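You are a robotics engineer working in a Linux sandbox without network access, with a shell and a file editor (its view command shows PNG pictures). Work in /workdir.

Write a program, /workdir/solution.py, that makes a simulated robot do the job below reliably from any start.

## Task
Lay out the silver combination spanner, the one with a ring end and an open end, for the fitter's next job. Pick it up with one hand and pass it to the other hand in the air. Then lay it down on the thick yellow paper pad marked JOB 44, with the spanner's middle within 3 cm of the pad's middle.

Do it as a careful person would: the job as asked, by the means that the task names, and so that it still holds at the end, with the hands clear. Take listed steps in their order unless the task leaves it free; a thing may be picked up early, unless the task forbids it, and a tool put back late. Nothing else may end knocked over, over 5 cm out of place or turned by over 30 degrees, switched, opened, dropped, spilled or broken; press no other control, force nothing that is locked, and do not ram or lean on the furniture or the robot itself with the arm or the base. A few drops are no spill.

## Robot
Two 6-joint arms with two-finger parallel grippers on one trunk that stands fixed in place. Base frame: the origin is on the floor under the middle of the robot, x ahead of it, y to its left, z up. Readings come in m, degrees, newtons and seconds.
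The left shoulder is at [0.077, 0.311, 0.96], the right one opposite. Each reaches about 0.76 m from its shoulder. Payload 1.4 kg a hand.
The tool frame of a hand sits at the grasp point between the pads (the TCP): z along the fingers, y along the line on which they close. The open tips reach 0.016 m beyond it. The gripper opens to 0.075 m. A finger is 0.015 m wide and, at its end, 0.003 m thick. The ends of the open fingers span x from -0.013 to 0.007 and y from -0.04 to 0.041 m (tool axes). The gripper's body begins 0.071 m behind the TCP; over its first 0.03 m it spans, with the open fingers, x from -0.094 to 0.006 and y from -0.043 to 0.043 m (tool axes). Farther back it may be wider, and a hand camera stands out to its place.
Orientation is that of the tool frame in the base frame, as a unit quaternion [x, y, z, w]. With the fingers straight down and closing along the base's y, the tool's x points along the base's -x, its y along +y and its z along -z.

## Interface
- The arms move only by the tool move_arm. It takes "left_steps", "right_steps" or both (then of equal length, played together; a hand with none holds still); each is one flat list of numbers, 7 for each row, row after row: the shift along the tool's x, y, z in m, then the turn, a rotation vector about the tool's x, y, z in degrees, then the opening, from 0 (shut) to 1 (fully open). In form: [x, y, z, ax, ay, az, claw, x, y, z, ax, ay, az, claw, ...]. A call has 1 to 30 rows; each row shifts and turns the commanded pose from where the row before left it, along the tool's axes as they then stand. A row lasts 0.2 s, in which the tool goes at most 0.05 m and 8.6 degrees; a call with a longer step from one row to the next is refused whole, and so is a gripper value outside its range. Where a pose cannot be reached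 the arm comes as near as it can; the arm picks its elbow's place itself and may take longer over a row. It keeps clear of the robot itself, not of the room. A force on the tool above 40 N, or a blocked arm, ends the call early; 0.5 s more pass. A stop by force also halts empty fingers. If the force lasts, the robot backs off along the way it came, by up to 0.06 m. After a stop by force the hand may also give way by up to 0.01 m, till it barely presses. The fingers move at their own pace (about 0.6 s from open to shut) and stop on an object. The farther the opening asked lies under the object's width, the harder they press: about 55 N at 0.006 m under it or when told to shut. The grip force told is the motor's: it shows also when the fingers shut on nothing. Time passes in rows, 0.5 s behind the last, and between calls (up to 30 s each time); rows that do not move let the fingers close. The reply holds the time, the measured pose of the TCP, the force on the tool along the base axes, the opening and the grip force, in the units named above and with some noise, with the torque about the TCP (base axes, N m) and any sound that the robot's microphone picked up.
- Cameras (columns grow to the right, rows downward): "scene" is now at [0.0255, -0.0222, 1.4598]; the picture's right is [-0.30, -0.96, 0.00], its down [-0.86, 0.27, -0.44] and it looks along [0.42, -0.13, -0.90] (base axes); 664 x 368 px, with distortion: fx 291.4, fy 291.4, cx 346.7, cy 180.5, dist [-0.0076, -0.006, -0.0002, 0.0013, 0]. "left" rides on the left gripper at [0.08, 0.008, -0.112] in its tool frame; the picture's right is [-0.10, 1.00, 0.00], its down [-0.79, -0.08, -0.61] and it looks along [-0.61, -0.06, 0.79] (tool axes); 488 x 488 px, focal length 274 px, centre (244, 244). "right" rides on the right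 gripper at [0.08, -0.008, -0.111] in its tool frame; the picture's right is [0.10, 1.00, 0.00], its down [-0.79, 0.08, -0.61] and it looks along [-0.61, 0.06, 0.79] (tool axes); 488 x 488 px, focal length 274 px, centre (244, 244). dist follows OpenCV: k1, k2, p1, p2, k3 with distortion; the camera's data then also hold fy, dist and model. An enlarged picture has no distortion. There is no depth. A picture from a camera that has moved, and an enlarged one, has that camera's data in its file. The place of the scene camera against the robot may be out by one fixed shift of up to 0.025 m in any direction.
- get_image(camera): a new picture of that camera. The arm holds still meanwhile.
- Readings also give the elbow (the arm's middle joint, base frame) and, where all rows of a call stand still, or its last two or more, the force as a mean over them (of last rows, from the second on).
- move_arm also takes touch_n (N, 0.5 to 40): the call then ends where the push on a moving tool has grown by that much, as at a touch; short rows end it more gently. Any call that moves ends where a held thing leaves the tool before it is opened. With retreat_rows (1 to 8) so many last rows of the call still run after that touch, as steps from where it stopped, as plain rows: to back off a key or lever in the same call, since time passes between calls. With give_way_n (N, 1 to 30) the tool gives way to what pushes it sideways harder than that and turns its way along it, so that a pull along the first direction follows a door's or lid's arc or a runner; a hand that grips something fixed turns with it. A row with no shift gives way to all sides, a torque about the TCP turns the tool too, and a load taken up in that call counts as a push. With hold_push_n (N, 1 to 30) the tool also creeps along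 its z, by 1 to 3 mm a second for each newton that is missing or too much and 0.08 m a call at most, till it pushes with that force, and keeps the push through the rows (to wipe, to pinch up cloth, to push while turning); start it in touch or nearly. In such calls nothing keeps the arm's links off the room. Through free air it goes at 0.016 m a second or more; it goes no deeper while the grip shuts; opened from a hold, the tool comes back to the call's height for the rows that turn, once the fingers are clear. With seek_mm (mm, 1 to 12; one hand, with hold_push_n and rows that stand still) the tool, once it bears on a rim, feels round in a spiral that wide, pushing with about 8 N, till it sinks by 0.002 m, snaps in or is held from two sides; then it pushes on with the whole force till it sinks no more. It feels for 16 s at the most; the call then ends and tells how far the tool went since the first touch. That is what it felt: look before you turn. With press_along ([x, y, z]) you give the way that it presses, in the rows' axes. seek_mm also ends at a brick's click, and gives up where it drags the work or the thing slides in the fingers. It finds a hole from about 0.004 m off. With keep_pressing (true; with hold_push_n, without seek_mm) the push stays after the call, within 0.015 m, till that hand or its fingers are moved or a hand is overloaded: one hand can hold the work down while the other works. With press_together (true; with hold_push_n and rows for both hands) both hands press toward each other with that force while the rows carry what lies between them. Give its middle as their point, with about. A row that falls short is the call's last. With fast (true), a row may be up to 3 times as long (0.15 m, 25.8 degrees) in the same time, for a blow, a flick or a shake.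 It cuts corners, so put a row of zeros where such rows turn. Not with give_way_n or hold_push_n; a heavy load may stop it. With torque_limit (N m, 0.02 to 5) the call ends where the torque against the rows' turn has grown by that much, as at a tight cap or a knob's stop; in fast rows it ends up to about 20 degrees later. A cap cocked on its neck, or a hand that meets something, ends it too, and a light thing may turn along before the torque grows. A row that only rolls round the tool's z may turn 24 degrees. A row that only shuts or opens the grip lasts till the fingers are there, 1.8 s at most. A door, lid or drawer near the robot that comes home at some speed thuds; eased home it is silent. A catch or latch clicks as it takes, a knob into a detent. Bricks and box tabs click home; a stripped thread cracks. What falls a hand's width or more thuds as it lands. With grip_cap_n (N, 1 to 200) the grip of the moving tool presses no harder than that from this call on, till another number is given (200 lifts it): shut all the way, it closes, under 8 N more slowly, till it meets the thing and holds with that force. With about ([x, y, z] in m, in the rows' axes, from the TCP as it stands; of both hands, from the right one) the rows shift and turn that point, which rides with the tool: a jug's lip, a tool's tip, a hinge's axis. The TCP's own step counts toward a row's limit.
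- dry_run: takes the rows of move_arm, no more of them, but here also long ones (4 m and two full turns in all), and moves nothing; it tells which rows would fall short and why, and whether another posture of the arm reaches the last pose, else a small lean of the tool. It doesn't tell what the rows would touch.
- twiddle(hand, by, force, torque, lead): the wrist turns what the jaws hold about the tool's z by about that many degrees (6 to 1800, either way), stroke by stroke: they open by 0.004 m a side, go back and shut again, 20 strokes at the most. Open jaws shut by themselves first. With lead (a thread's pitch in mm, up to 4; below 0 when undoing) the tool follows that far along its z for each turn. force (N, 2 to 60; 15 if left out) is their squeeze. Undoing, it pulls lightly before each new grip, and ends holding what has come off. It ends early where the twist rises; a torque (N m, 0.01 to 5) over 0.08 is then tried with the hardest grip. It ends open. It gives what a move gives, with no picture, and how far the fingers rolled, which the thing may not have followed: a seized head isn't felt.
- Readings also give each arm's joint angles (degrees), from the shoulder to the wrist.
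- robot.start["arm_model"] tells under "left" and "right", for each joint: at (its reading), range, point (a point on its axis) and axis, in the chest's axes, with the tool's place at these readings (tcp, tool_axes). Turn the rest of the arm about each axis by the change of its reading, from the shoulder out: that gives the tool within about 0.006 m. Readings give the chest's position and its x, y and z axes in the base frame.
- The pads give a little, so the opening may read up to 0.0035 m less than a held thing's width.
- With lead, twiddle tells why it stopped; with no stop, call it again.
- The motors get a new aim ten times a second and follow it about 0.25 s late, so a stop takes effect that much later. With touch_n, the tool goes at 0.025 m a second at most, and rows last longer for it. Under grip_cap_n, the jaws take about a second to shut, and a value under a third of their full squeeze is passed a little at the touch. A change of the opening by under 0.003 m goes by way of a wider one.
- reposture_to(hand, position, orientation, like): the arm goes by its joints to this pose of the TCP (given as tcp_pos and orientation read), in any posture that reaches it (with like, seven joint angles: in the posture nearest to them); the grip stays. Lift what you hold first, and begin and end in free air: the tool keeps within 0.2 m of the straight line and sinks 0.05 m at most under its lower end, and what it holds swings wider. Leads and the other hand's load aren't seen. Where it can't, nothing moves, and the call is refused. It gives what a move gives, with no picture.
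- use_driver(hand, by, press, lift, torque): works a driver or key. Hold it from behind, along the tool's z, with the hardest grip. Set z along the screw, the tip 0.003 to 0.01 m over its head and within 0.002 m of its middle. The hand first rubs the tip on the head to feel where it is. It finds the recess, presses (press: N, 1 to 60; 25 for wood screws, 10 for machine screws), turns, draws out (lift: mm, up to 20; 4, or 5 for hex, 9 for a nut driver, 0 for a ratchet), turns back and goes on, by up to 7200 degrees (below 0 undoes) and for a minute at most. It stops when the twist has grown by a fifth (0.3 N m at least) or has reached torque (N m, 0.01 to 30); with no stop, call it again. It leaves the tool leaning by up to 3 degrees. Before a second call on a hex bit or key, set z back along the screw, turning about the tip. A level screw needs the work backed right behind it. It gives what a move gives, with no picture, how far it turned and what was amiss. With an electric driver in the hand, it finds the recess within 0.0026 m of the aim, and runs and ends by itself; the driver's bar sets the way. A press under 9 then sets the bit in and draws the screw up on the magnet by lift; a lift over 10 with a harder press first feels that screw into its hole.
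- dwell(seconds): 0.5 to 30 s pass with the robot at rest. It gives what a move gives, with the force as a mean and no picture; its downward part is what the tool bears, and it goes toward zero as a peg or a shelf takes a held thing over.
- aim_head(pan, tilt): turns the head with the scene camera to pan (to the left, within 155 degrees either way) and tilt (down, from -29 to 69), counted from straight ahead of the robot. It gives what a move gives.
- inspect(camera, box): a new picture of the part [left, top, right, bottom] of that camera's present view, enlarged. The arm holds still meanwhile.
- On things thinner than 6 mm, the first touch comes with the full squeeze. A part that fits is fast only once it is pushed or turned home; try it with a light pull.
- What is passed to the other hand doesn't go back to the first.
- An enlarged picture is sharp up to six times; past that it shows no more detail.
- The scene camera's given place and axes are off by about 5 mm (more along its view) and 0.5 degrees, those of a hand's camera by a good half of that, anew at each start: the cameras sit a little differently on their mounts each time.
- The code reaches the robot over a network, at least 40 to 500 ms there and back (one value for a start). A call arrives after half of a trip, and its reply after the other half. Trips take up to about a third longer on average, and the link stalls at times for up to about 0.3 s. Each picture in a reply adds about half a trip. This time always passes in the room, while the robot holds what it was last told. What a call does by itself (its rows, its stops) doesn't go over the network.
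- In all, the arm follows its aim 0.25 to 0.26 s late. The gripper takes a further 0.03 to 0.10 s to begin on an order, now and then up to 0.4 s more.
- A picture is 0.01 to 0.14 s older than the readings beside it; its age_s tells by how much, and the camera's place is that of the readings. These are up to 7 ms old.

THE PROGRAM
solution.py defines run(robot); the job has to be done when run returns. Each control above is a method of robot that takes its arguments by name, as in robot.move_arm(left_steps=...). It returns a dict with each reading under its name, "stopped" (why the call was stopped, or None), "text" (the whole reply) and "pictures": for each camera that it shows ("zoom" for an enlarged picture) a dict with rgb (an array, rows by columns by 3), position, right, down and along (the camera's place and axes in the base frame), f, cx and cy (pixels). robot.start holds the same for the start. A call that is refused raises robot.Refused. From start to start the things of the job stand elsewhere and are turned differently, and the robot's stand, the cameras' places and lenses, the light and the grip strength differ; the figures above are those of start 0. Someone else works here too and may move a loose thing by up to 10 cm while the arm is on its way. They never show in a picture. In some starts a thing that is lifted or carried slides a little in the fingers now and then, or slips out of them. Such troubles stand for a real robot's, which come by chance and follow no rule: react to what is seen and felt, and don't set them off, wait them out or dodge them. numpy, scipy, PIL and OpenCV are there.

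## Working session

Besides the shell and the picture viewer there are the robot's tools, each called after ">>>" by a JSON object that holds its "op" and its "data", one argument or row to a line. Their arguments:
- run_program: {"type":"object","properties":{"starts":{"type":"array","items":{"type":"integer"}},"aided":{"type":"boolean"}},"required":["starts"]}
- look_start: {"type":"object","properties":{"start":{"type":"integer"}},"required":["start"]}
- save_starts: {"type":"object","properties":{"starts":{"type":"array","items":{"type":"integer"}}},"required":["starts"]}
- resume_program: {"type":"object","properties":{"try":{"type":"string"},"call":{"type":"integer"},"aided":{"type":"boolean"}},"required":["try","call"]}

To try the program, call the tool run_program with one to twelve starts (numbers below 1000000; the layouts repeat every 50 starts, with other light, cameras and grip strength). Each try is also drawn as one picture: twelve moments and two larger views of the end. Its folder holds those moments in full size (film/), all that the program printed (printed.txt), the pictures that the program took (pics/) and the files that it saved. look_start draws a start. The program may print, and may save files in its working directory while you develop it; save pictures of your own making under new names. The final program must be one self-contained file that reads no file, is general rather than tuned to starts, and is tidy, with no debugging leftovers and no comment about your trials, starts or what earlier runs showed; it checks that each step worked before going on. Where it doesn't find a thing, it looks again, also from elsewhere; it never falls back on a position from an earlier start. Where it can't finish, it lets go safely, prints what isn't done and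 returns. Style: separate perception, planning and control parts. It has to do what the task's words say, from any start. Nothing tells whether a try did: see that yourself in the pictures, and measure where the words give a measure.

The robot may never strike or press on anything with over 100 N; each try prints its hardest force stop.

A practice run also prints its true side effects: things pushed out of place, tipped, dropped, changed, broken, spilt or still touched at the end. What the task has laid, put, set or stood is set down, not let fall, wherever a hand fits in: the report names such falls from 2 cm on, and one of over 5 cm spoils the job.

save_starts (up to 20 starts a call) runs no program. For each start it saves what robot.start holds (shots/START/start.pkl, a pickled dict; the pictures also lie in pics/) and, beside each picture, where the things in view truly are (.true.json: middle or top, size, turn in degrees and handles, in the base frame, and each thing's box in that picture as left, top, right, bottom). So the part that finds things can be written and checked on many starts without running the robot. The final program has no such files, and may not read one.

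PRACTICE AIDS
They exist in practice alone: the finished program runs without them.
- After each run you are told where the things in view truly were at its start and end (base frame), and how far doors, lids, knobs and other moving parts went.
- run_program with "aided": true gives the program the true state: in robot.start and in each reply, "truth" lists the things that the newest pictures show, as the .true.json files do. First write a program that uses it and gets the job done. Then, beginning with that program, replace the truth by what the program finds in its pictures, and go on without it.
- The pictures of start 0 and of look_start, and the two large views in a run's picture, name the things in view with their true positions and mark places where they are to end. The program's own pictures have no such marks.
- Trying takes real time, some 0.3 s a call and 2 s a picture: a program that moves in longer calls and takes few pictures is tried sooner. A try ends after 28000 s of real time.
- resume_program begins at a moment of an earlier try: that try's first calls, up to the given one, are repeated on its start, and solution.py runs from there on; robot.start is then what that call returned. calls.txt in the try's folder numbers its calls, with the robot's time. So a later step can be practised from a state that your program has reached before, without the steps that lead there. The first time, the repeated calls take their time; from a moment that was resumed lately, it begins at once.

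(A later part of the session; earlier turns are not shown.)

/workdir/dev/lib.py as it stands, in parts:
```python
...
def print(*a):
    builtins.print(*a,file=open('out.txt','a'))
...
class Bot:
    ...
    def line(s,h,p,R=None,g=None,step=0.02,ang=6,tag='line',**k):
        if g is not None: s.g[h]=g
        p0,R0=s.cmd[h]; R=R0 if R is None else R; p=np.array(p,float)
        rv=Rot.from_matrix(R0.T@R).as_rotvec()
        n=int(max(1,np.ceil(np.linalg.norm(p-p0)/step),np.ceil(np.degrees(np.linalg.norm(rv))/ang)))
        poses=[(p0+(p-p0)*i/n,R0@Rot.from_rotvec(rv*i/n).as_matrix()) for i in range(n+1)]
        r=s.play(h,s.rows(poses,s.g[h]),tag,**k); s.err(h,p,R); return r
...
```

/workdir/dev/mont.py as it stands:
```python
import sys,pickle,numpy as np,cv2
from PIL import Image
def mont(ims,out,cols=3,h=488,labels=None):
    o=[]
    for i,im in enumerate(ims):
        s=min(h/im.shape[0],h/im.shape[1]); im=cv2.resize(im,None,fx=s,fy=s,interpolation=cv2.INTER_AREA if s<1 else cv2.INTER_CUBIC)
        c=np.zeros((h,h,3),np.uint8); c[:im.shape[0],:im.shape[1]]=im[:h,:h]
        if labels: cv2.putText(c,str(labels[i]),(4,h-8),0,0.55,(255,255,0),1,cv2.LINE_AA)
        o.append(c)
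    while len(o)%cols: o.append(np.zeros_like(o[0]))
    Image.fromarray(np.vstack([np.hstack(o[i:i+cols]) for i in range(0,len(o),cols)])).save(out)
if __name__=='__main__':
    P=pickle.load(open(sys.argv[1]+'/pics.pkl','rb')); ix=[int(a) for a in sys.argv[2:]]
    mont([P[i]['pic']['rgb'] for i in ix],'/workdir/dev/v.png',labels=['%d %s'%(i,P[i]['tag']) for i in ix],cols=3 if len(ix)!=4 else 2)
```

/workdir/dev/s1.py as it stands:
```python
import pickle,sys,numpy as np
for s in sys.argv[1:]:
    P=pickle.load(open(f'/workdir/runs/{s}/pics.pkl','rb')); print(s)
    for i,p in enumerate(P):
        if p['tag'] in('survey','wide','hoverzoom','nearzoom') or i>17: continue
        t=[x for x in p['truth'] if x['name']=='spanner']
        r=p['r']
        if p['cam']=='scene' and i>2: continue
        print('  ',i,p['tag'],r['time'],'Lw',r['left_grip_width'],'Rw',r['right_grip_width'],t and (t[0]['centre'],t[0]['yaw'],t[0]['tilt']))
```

View /workdir/dev/v2.png

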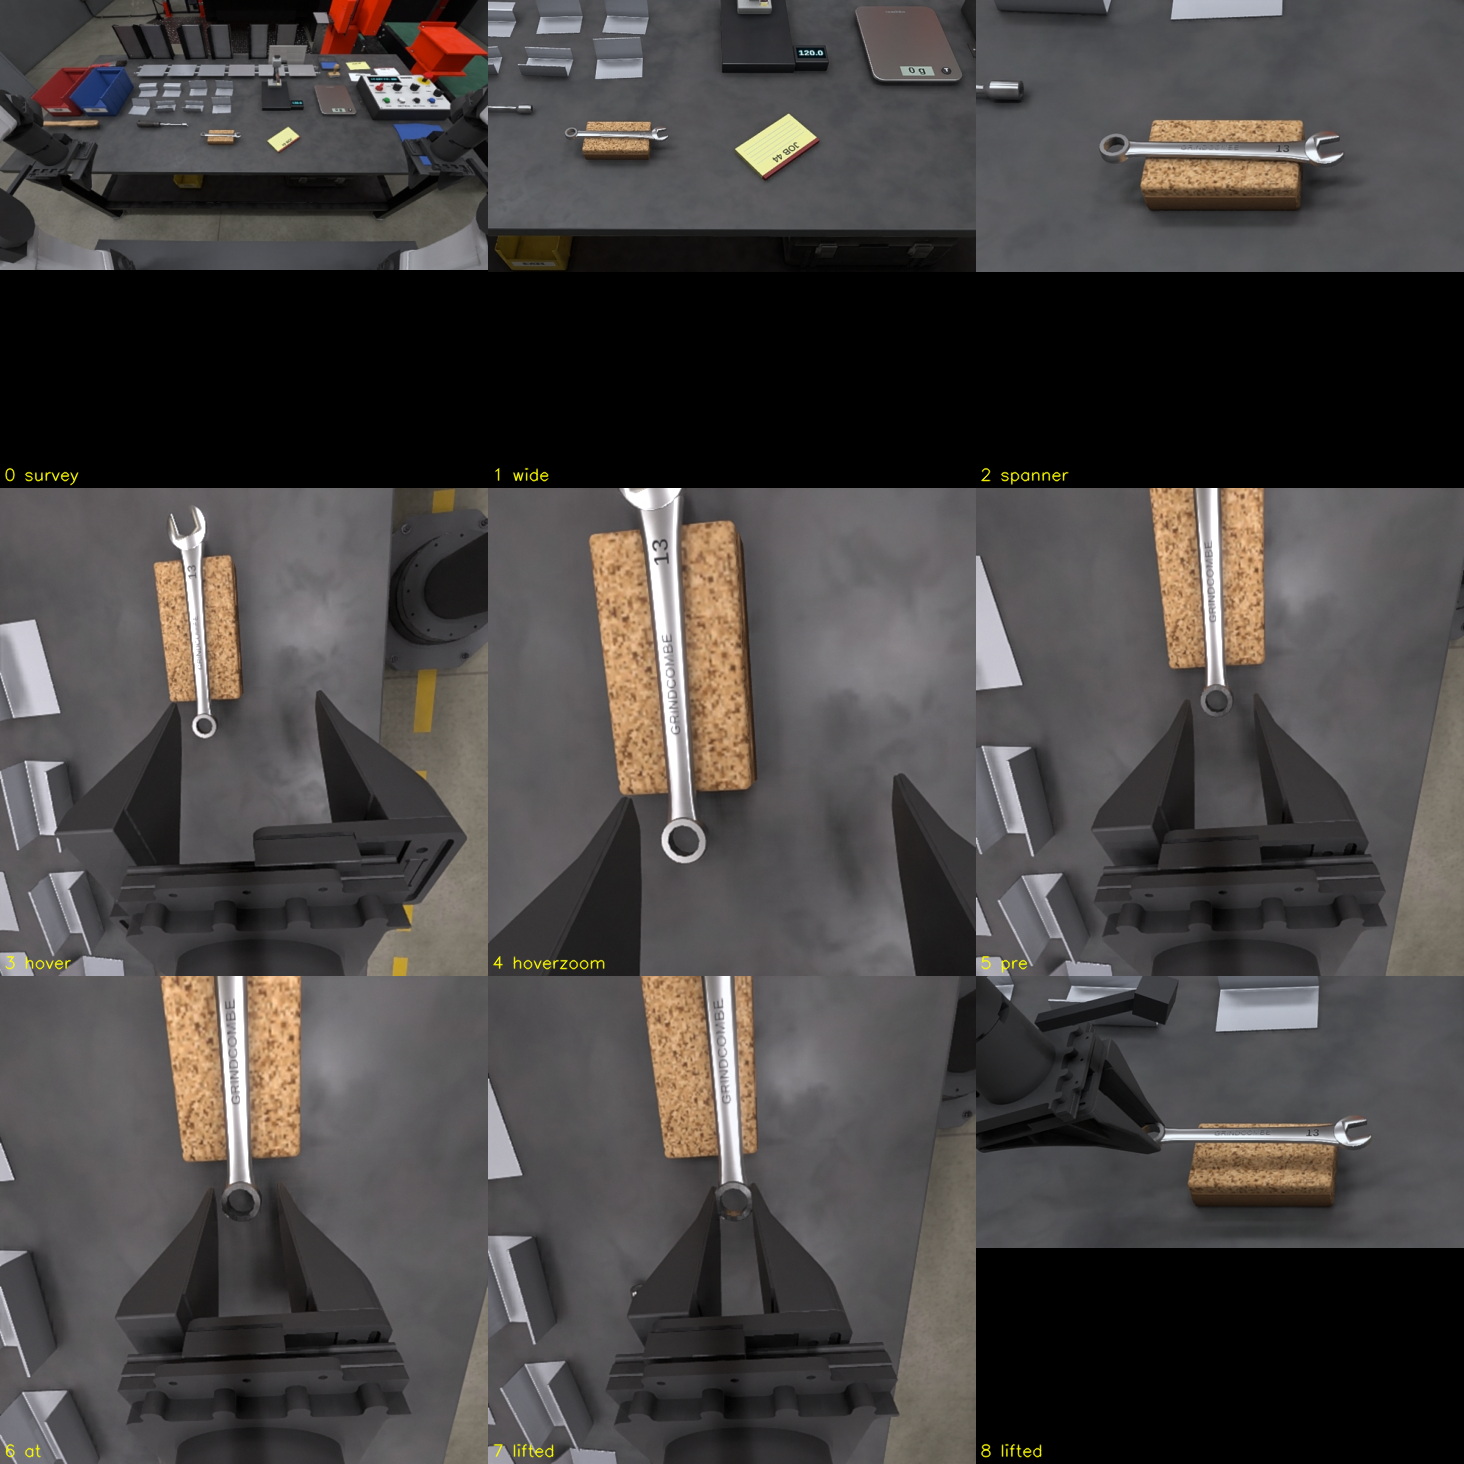

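View /workdir/dev/v.png

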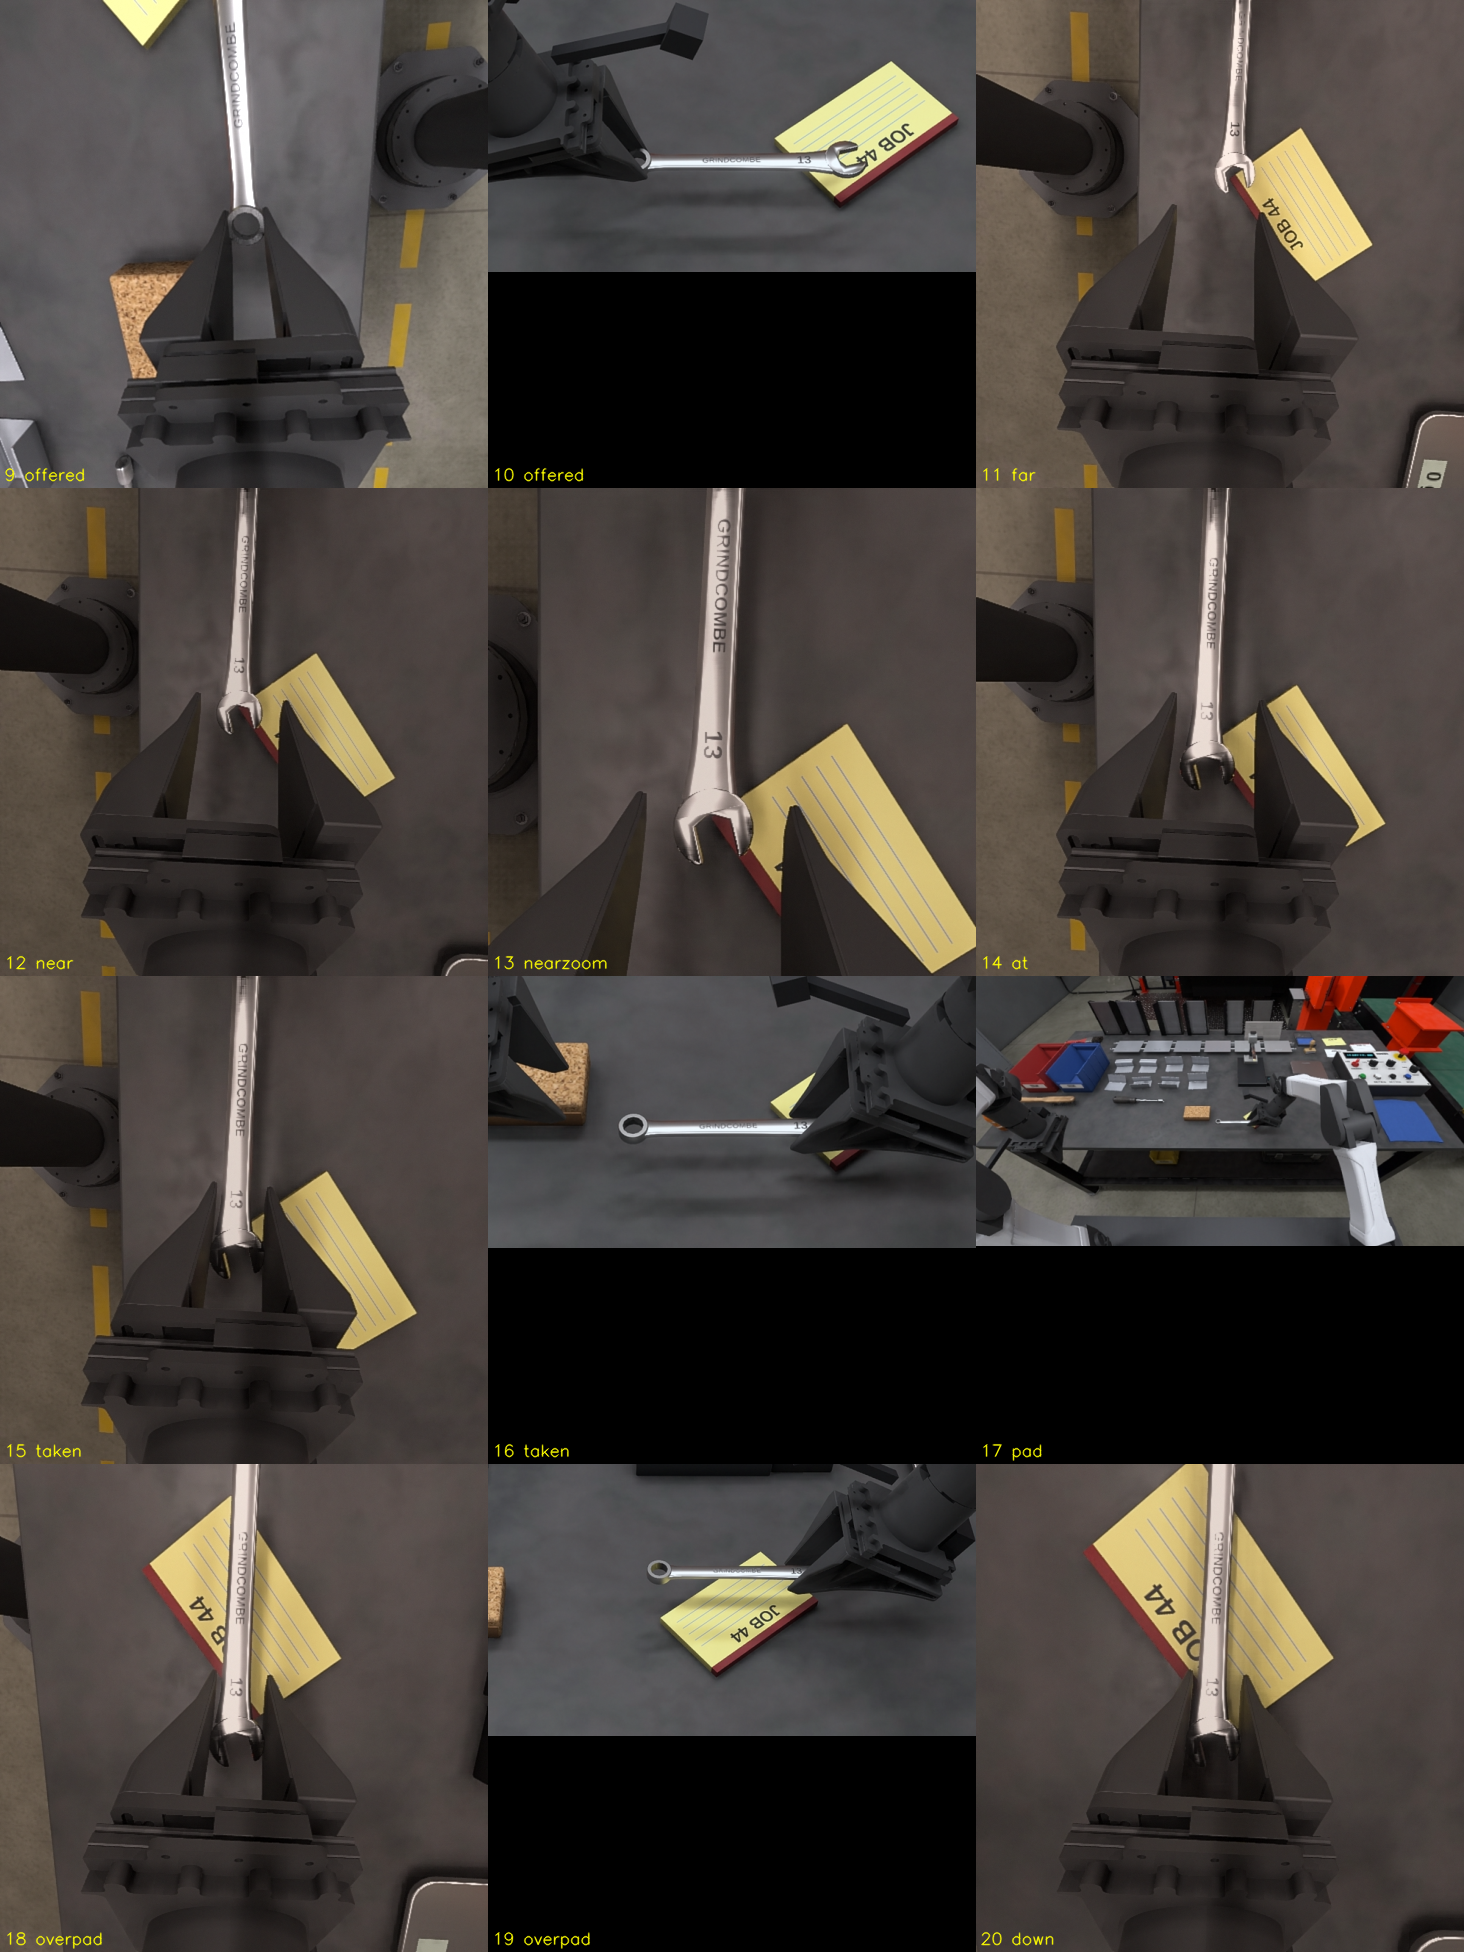

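```bash
cd /workdir; python3 - <<'E'
import pickle,numpy as np
for r in ['005_start0','006_start0','007_start0']:
    P=pickle.load(open(f'runs/{r}/pics.pkl','rb'))
    for i,p in enumerate(P):
        c=p['pic']; t=[x for x in (p['truth'] or []) if x['name']=='spanner']
        print(r,i,p['cam'],p['tag'],c['rgb'].shape,round(c['f']),np.round(c['position'],3),np.round(c['along'],2),t and t[0]['centre'])
print(P[0]['truth'][:3]); print(P[0]['pic'].keys())
E
python3 dev/mont.py runs/006_start0 0 1 2 3
```

```text
005_start0 0 scene  (368, 664, 3) 291 [ 0.047 -0.     1.477] [ 0.62 -0.   -0.79] [0.63, 0.1, 0.792]
005_start0 1 left  (488, 488, 3) 274 [0.51  0.183 1.066] [ 0.27  0.14 -0.95] [0.63, 0.1, 0.792]
005_start0 2 left  (488, 488, 3) 274 [0.558 0.152 1.014] [ 0.29  0.12 -0.95] [0.63, 0.1, 0.792]
005_start0 3 scene  (370, 664, 3) 964 [ 0.047 -0.     1.477] [ 0.62 -0.   -0.79] [0.63, 0.1, 0.792]
005_start0 4 left  (488, 488, 3) 274 [0.586 0.121 0.974] [ 0.32  0.13 -0.94] [0.63, 0.1, 0.792]
005_start0 5 left  (488, 488, 3) 547 [0.587 0.121 0.973] [ 0.32  0.13 -0.94] [0.63, 0.1, 0.792]
005_start0 6 left  (488, 488, 3) 274 [0.591 0.121 0.951] [ 0.3   0.14 -0.94] [0.63, 0.1, 0.792]
005_start0 7 scene  (370, 664, 3) 1755 [ 0.047 -0.     1.477] [ 0.62 -0.   -0.79] [0.63, 0.1, 0.792]
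005_start0 8 left  (488, 488, 3) 274 [0.59  0.121 0.948] [ 0.3   0.14 -0.95] [0.63, 0.1, 0.792]
005_start0 9 left  (488, 488, 3) 274 [0.589 0.121 0.948] [ 0.3   0.13 -0.94] [0.63, 0.1, 0.792]
005_start0 10 left  (488, 488, 3) 274 [0.587 0.122 0.947] [ 0.31  0.13 -0.94] [0.63, 0.1, 0.792]
005_start0 11 left  (488, 488, 3) 274 [0.587 0.121 0.948] [ 0.3   0.13 -0.94] [0.63, 0.1, 0.792]
005_start0 12 left  (488, 488, 3) 274 [0.589 0.121 0.952] [ 0.3   0.13 -0.94] [0.63, 0.1, 0.792]
005_start0 13 left  (488, 488, 3) 274 [0.591 0.121 0.951] [ 0.3   0.13 -0.94] [0.63, 0.1, 0.792]
005_start0 14 left  (488, 488, 3) 274 [0.591 0.123 0.952] [ 0.3   0.13 -0.94] [0.63, 0.1, 0.792]
005_start0 15 left  (488, 488, 3) 274 [0.591 0.124 0.951] [ 0.3   0.14 -0.94] [0.63, 0.1, 0.792]
005_start0 16 left  (488, 488, 3) 274 [0.591 0.123 0.951] [ 0.3   0.13 -0.94] [0.63, 0.1, 0.792]
005_start0 17 left  (488, 488, 3) 274 [0.59  0.122 0.951] [ 0.3   0.13 -0.94] [0.63, 0.1, 0.792]
005_start0 18 left  (488, 488, 3) 274 [0.59  0.121 0.951] [ 0.3   0.13 -0.94] [0.63, 0.1, 0.792]
005_start0 19 left  (488, 488, 3) 274 [0.59  0.121 0.951] [ 0.3   0.13 -0.95] [0.63, 0.1, 0.792]
005_start0 20 left  (488, 488, 3) 274 [0.59  0.121 0.951] [ 0.3   0.13 -0.95] [0.63, 0.1, 0.792]
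005_start0 21 left  (488, 488, 3) 274 [0.591 0.122 0.951] [ 0.3   0.13 -0.94] [0.63, 0.1, 0.792]
006_start0 0 scene  (368, 664, 3) 291 [ 0.047 -0.     1.477] [ 0.62 -0.   -0.79] [0.63, 0.1, 0.792]
006_start0 1 left  (488, 488, 3) 835 [0.573 0.096 1.003] [ 0.34  0.12 -0.93] [0.63, 0.1, 0.792]
006_start0 2 left  (488, 488, 3) 835 [0.574 0.096 1.003] [ 0.34  0.12 -0.93] [0.63, 0.1, 0.792]
006_start0 3 left  (488, 488, 3) 274 [0.589 0.129 0.967] [ 0.29  0.14 -0.95] [0.63, 0.1, 0.792]
006_start0 4 left  (488, 488, 3) 274 [0.59  0.131 0.952] [ 0.26  0.13 -0.96] [0.63, 0.1, 0.792]
006_start0 5 left  (488, 488, 3) 274 [0.592 0.134 0.946] [ 0.29  0.09 -0.95] [0.634, 0.097, 0.792]
006_start0 6 scene  (370, 664, 3) 1755 [ 0.047 -0.     1.477] [ 0.62 -0.   -0.79] [0.634, 0.097, 0.792]
006_start0 7 left  (488, 488, 3) 274 [0.592 0.134 0.945] [ 0.3   0.09 -0.95] [0.639, 0.094, 0.792]
006_start0 8 scene  (370, 664, 3) 1755 [ 0.047 -0.     1.477] [ 0.62 -0.   -0.79] [0.639, 0.094, 0.792]
006_start0 9 left  (488, 488, 3) 274 [0.584 0.134 0.944] [ 0.27  0.1  -0.96] [0.634, 0.097, 0.792]
006_start0 10 scene  (370, 664, 3) 1755 [ 0.047 -0.     1.477] [ 0.62 -0.   -0.79] [0.634, 0.097, 0.792]
006_start0 11 left  (488, 488, 3) 274 [0.51  0.01  0.986] [ 0.04  0.15 -0.99] [0.634, 0.097, 0.792]
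006_start0 12 scene  (370, 664, 3) 1758 [ 0.047 -0.     1.477] [ 0.62 -0.   -0.79] [0.634, 0.097, 0.792]
007_start0 0 scene  (368, 664, 3) 291 [0.042 0.    1.472] [ 0.57  0.   -0.82] [0.63, 0.1, 0.792]
007_start0 1 scene profile (370, 664, 3) 742 [0.042 0.    1.472] [ 0.57  0.   -0.82] [0.63, 0.1, 0.792]
007_start0 2 scene tip (370, 664, 3) 1759 [0.042 0.    1.472] [ 0.57  0.   -0.82] [0.63, 0.1, 0.792]
007_start0 3 scene front (370, 664, 3) 742 [0.042 0.    1.472] [ 0.57  0.   -0.82] [0.63, 0.1, 0.792]
007_start0 4 scene tip (370, 664, 3) 1759 [0.042 0.    1.472] [ 0.57  0.   -0.82] [0.63, 0.1, 0.792]
007_start0 5 left  (488, 488, 3) 274 [0.587 0.129 0.958] [ 0.29  0.38 -0.88] [0.63, 0.1, 0.792]
007_start0 6 scene  (370, 664, 3) 1754 [0.042 0.    1.472] [ 0.57  0.   -0.82] [0.63, 0.1, 0.792]
007_start0 7 left  (488, 488, 3) 274 [0.589 0.128 0.931] [ 0.29  0.38 -0.88] [0.63, 0.1, 0.792]
007_start0 8 scene  (370, 664, 3) 1754 [0.042 0.    1.472] [ 0.57  0.   -0.82] [0.63, 0.1, 0.792]
007_start0 9 left  (488, 488, 3) 274 [0.59  0.128 0.93 ] [ 0.29  0.38 -0.88] [0.63, 0.1, 0.792]
007_start0 10 scene  (370, 664, 3) 1754 [0.042 0.    1.472] [ 0.57  0.   -0.82] [0.63, 0.1, 0.792]
007_start0 11 left  (488, 488, 3) 274 [0.579 0.128 0.941] [ 0.26  0.39 -0.88] [0.616, 0.101, 0.801]
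007_start0 12 scene  (370, 664, 3) 1206 [0.042 0.    1.472] [ 0.57  0.   -0.82] [0.616, 0.101, 0.801]
007_start0 13 left  (488, 488, 3) 274 [0.511 0.031 0.976] [ 0.05  0.24 -0.97] [0.514, -0.018, 0.834]
007_start0 14 scene  (370, 664, 3) 1208 [0.042 0.    1.472] [ 0.57  0.   -0.82] [0.514, -0.018, 0.834]
007_start0 15 right  (488, 488, 3) 274 [ 0.504 -0.122  1.039] [ 0.07 -0.14 -0.99] [0.514, -0.018, 0.834]
007_start0 16 right  (488, 488, 3) 274 [ 0.505 -0.061  1.015] [ 0.07 -0.12 -0.99] [0.514, -0.018, 0.834]
007_start0 17 left  (488, 488, 3) 274 [0.511 0.031 0.976] [ 0.05  0.24 -0.97] [0.514, -0.018, 0.834]
007_start0 18 scene  (370, 664, 3) 878 [0.042 0.    1.472] [ 0.57  0.   -0.82] [0.514, -0.018, 0.834]
007_start0 19 right  (488, 488, 3) 274 [ 0.506 -0.032  0.985] [ 0.07 -0.12 -0.99] [0.514, -0.018, 0.834]
007_start0 20 left  (488, 488, 3) 274 [0.511 0.031 0.976] [ 0.05  0.24 -0.97] [0.514, -0.018, 0.834]
007_start0 21 scene  (370, 664, 3) 878 [0.042 0.    1.472] [ 0.57  0.   -0.82] [0.514, -0.018, 0.834]
007_start0 22 right  (488, 488, 3) 274 [ 0.507 -0.031  0.983] [ 0.07 -0.13 -0.99] [0.517, -0.018, 0.83]
007_start0 23 left  (488, 488, 3) 274 [0.514 0.031 0.976] [ 0.03  0.24 -0.97] [0.517, -0.018, 0.83]
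007_start0 24 scene  (370, 664, 3) 1758 [0.042 0.    1.472] [ 0.57  0.   -0.82] [0.517, -0.018, 0.83]
007_start0 25 right  (488, 488, 3) 274 [ 0.507 -0.031  0.983] [ 0.07 -0.13 -0.99] [0.517, -0.018, 0.83]
007_start0 26 right  (488, 488, 3) 274 [ 0.507 -0.03   0.983] [ 0.07 -0.13 -0.99] [0.517, -0.018, 0.829]
007_start0 27 scene  (370, 664, 3) 1758 [0.042 0.    1.472] [ 0.57  0.   -0.82] [0.517, -0.018, 0.829]
007_start0 28 right  (488, 488, 3) 274 [ 0.51  -0.154  0.947] [ 0.06 -0.15 -0.99] [0.519, -0.143, 0.795]
007_start0 29 scene  (370, 664, 3) 1759 [0.042 0.    1.472] [ 0.57  0.   -0.82] [0.519, -0.143, 0.795]
007_start0 30 right  (488, 488, 3) 274 [ 0.512 -0.155  0.923] [ 0.07 -0.12 -0.99] [0.522, -0.139, 0.773]
007_start0 31 scene  (370, 664, 3) 1759 [0.042 0.    1.472] [ 0.57  0.   -0.82] [0.522, -0.139, 0.773]
007_start0 32 right  (488, 488, 3) 274 [ 0.512 -0.154  0.924] [ 0.07 -0.12 -0.99] [0.522, -0.139, 0.77]
007_start0 33 scene  (370, 664, 3) 1759 [0.042 0.    1.472] [ 0.57  0.   -0.82] [0.522, -0.139, 0.77]
007_start0 34 right  (488, 488, 3) 274 [ 0.51  -0.174  0.984] [ 0.04 -0.13 -0.99] [0.521, -0.139, 0.77]
007_start0 35 scene  (370, 664, 3) 1759 [0.042 0.    1.472] [ 0.57  0.   -0.82] [0.521, -0.139, 0.77]
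[{'name': 'spanner', 'centre': [0.63, 0.1, 0.792], 'size': [0.174, 0.03, 0.009], 'yaw': -90.0, 'tilt': 2, 'foot_top_z': [0.787, 0.797], 'handles': [[0.629, 0.099, 0.792]]}, {'name': 'job card pad', 'centre': [0.518, -0.143, 0.764], 'size': [0.127, 0.076, 0.008], 'yaw': 175.0, 'tilt': 0, 'foot_top_z': [0.76, 0.768]}, {'name': 'sponge', 'centre': [0.55, 0.72, 0.776], 'corners': [[0.589, 0.682, 0.763], [0.57, 0.77, 0.763], [0.512, 0.758, 0.763], [0.53, 0.67, 0.789]], 'top_z': 0.792}]
dict_keys(['position', 'right', 'down', 'along', 'f', 'cx', 'cy', 'fy', 'dist', 'model', 'age_s', 'rgb'])
```

View /workdir/dev/v.png

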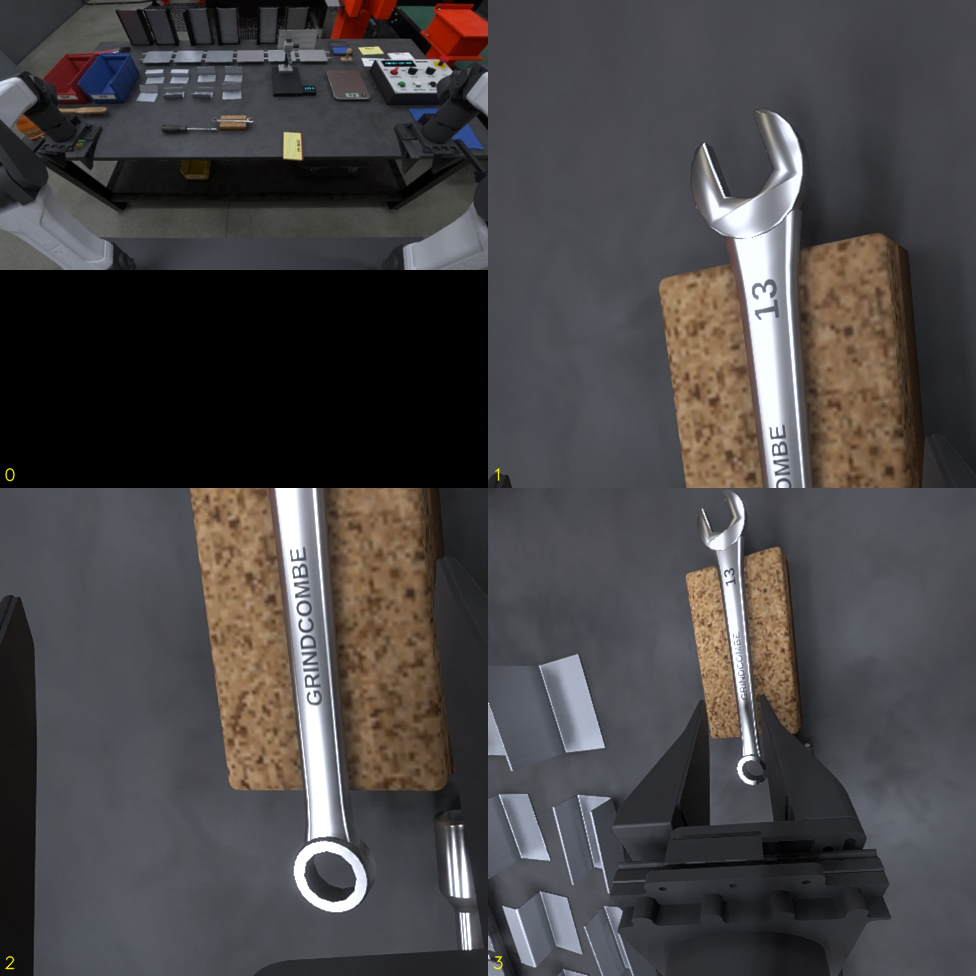

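```bash
cd /workdir; cat > dev/rect.py <<'E'
import pickle,numpy as np,cv2
from PIL import Image
def rect(c,centre,z,ax,L=0.1,W=0.025,s=7000):
    ax=np.array(ax,float); lat=np.cross([0,0,1],ax)
    a=np.arange(-L,L,1/s); b=np.arange(W,-W,-1/s)
    A,B=np.meshgrid(a,b)
    P=np.array([centre[0],centre[1],z])+A[...,None]*ax+B[...,None]*lat-np.array(c['position'])
    d=P@np.array(c['along']); u=c['cx']+c['f']*(P@np.array(c['right']))/d; v=c['cy']+c['f']*(P@np.array(c['down']))/d
    im=cv2.remap(c['rgb'],u.astype('f4')-.5,v.astype('f4')-.5,cv2.INTER_CUBIC)
    for k in range(int(-L*100),int(L*100)+1):
        x=int((k/100+L)*s); cv2.line(im,(x,0),(x,12),(0,255,0),1); cv2.putText(im,str(k),(x+2,24),0,0.4,(0,255,0))
    for k in range(-2,3):
        y=int((W-k/100)*s); cv2.line(im,(0,y),(12,y),(0,255,0),1)
    return im
if __name__=='__main__':
    P=pickle.load(open('runs/006_start0/pics.pkl','rb'))
    o=[rect(P[i]['pic'],[0.63,0.1],0.794,[0,-1,0]) for i in (1,2)]
    P=pickle.load(open('runs/008_start5/pics.pkl','rb')); t=[x for x in P[2]['truth'] if x['name']=='spanner'][0]; print(t)
    o+=[rect(P[i]['pic'],t['centre'],0.794,[0,-1,0]) for i in (2,3)]
    Image.fromarray(np.vstack(o)).save('dev/v.png')
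E
python3 dev/rect.py
```

```text
{'name': 'spanner', 'centre': [0.58, 0.15, 0.792], 'size': [0.174, 0.03, 0.009], 'yaw': -90.0, 'tilt': 2, 'foot_top_z': [0.787, 0.797], 'handles': [[0.58, 0.149, 0.792]]}
```

View /workdir/dev/v.png

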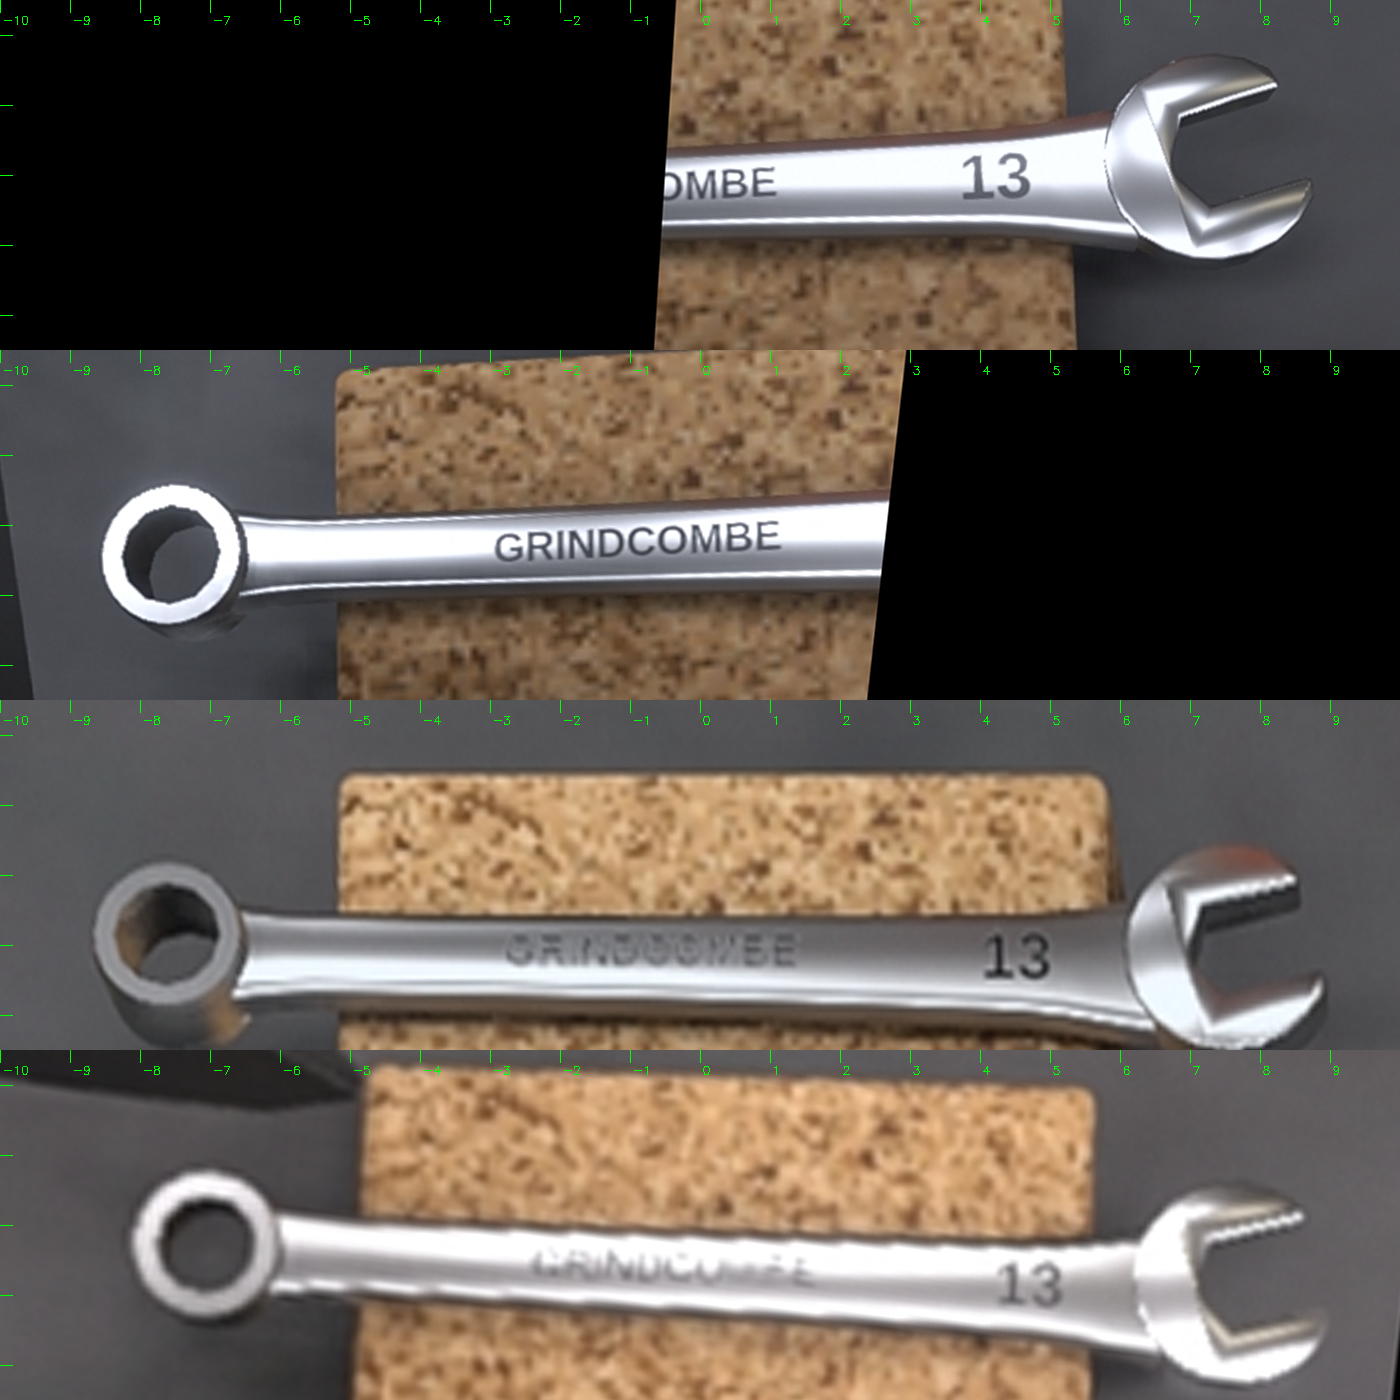

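```bash
cd /workdir; ls runs/008_start4 runs/008_start4/film; python3 dev/s1.py 008_start1 008_start3 008_start4 008_start10 | cut -c1-140; python3 - <<'E'
import sys,pickle; sys.path.insert(0,'dev')
from mont import mont
ims=[];lab=[]
for s in (1,3,4,10,2,6,7,8):
    P=pickle.load(open(f'runs/008_start{s}/pics.pkl','rb'))
    for i in (6,7,9):
        if i<len(P) and P[i]['cam']=='left':
            ims.append(P[i]['pic']['rgb'][120:320,150:350]);lab.append(f"{s} {P[i]['tag']}")
        else: ims.append(ims[-1]*0);lab.append('')
mont(ims,'dev/v.png',cols=6,h=280,labels=lab)
E
```

```text
runs/008_start4:
calls.txt
film
film.png
log.pkl
pics
pics.pkl
printed.txt
solution.py

runs/008_start4/film:
00_0s.png
01_7s.png
02_14s.png
03_19s.png
04_24s.png
05_30s.png
06_42s.png
07_49s.png
08_55s.png
09_62s.png
10_72s.png
11_72s.png
008_start1
   2 spanner 5.3 Lw 0.075 Rw 0.075 ([0.58, 0.1, 0.792], -90.0, 2)
   3 hover 9.8 Lw 0.075 Rw 0.075 ([0.58, 0.1, 0.792], -90.0, 2)
   5 pre 15.6 Lw 0.0335 Rw 0.075 ([0.58, 0.1, 0.792], -90.0, 2)
   6 at 19.3 Lw 0.0335 Rw 0.075 ([0.58, 0.1, 0.792], -90.0, 2)
   7 lifted 22.0 Lw 0.0002 Rw 0.075 ([0.57, 0.103, 0.792], -89.0, 1)
   9 offered 23.0 Lw 0.0002 Rw 0.075 ([0.57, 0.103, 0.792], -89.0, 1)
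   11 far 28.1 Lw 0.0002 Rw 0.0452 ([0.57, 0.103, 0.792], -89.0, 1)
   12 near 29.3 Lw 0.0002 Rw 0.0452 ([0.57, 0.103, 0.792], -88.0, 2)
   14 at 35.9 Lw 0.0002 Rw 0.0454 ([0.581, 0.124, 0.792], -89.0, 2)
   15 taken 39.7 Lw 0.0379 Rw 0.0048 ([0.581, 0.128, 0.798], -87.0, 63)
008_start3
   2 spanner 5.8 Lw 0.0753 Rw 0.0751 ([0.63, 0.1, 0.792], -90.0, 2)
   3 hover 10.3 Lw 0.0753 Rw 0.0751 ([0.63, 0.1, 0.792], -90.0, 2)
   5 pre 16.4 Lw 0.0335 Rw 0.0751 ([0.63, 0.1, 0.792], -90.0, 2)
   6 at 19.8 Lw 0.0335 Rw 0.0751 ([0.63, 0.1, 0.792], -90.0, 2)
   7 lifted 22.6 Lw 0.0002 Rw 0.0751 ([0.607, 0.1, 0.792], -96.0, 1)
   9 offered 23.8 Lw 0.0002 Rw 0.0751 ([0.607, 0.1, 0.792], -96.0, 1)
008_start4
   2 spanner 8.0 Lw 0.0748 Rw 0.0746 ([0.58, 0.1, 0.792], -90.0, 2)
   3 hover 13.4 Lw 0.0748 Rw 0.0746 ([0.58, 0.1, 0.792], -90.0, 2)
   5 pre 20.8 Lw 0.0342 Rw 0.0746 ([0.58, 0.1, 0.792], -90.0, 2)
   6 at 24.2 Lw 0.0342 Rw 0.0746 ([0.58, 0.1, 0.792], -90.0, 2)
   7 lifted 27.6 Lw 0.0182 Rw 0.0746 ([0.563, 0.1, 0.829], -90.0, 3)
   9 offered 30.2 Lw 0.0 Rw 0.0746 ([0.538, 0.053, 0.764], -92.0, 1)
   11 far 31.9 Lw 0.0 Rw 0.0448 ([0.538, 0.053, 0.764], -92.0, 1)
   12 near 33.6 Lw 0.0 Rw 0.0448 ([0.538, 0.053, 0.764], -92.0, 1)
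   14 at 61.9 Lw 0.0 Rw 0.0448 ([0.538, 0.053, 0.764], -92.0, 1)
   15 taken 66.7 Lw 0.0381 Rw 0.0 ([0.538, 0.053, 0.764], -92.0, 1)
008_start10
   2 spanner 6.3 Lw 0.0753 Rw 0.075 ([0.63, 0.1, 0.792], -90.0, 2)
   3 hover 11.8 Lw 0.0753 Rw 0.075 ([0.63, 0.1, 0.792], -90.0, 2)
   5 pre 15.1 Lw 0.0341 Rw 0.075 ([0.63, 0.1, 0.792], -90.0, 2)
   6 at 22.0 Lw 0.0341 Rw 0.075 ([0.63, 0.1, 0.792], -90.0, 2)
   7 lifted 25.4 Lw 0.0178 Rw 0.075 ([0.613, 0.101, 0.834], -89.0, 15)
   9 offered 27.9 Lw 0.0178 Rw 0.075 ([0.556, -0.015, 0.808], -89.0, 14)
   11 far 32.9 Lw 0.0178 Rw 0.0452 ([0.555, -0.015, 0.808], -89.0, 14)
   12 near 34.7 Lw 0.0178 Rw 0.0452 ([0.555, -0.015, 0.808], -89.0, 14)
   14 at 38.9 Lw 0.0178 Rw 0.0452 ([0.555, -0.015, 0.808], -89.0, 14)
   15 taken 44.0 Lw 0.038 Rw 0.0152 ([0.557, -0.015, 0.808], -89.0, 14)
```

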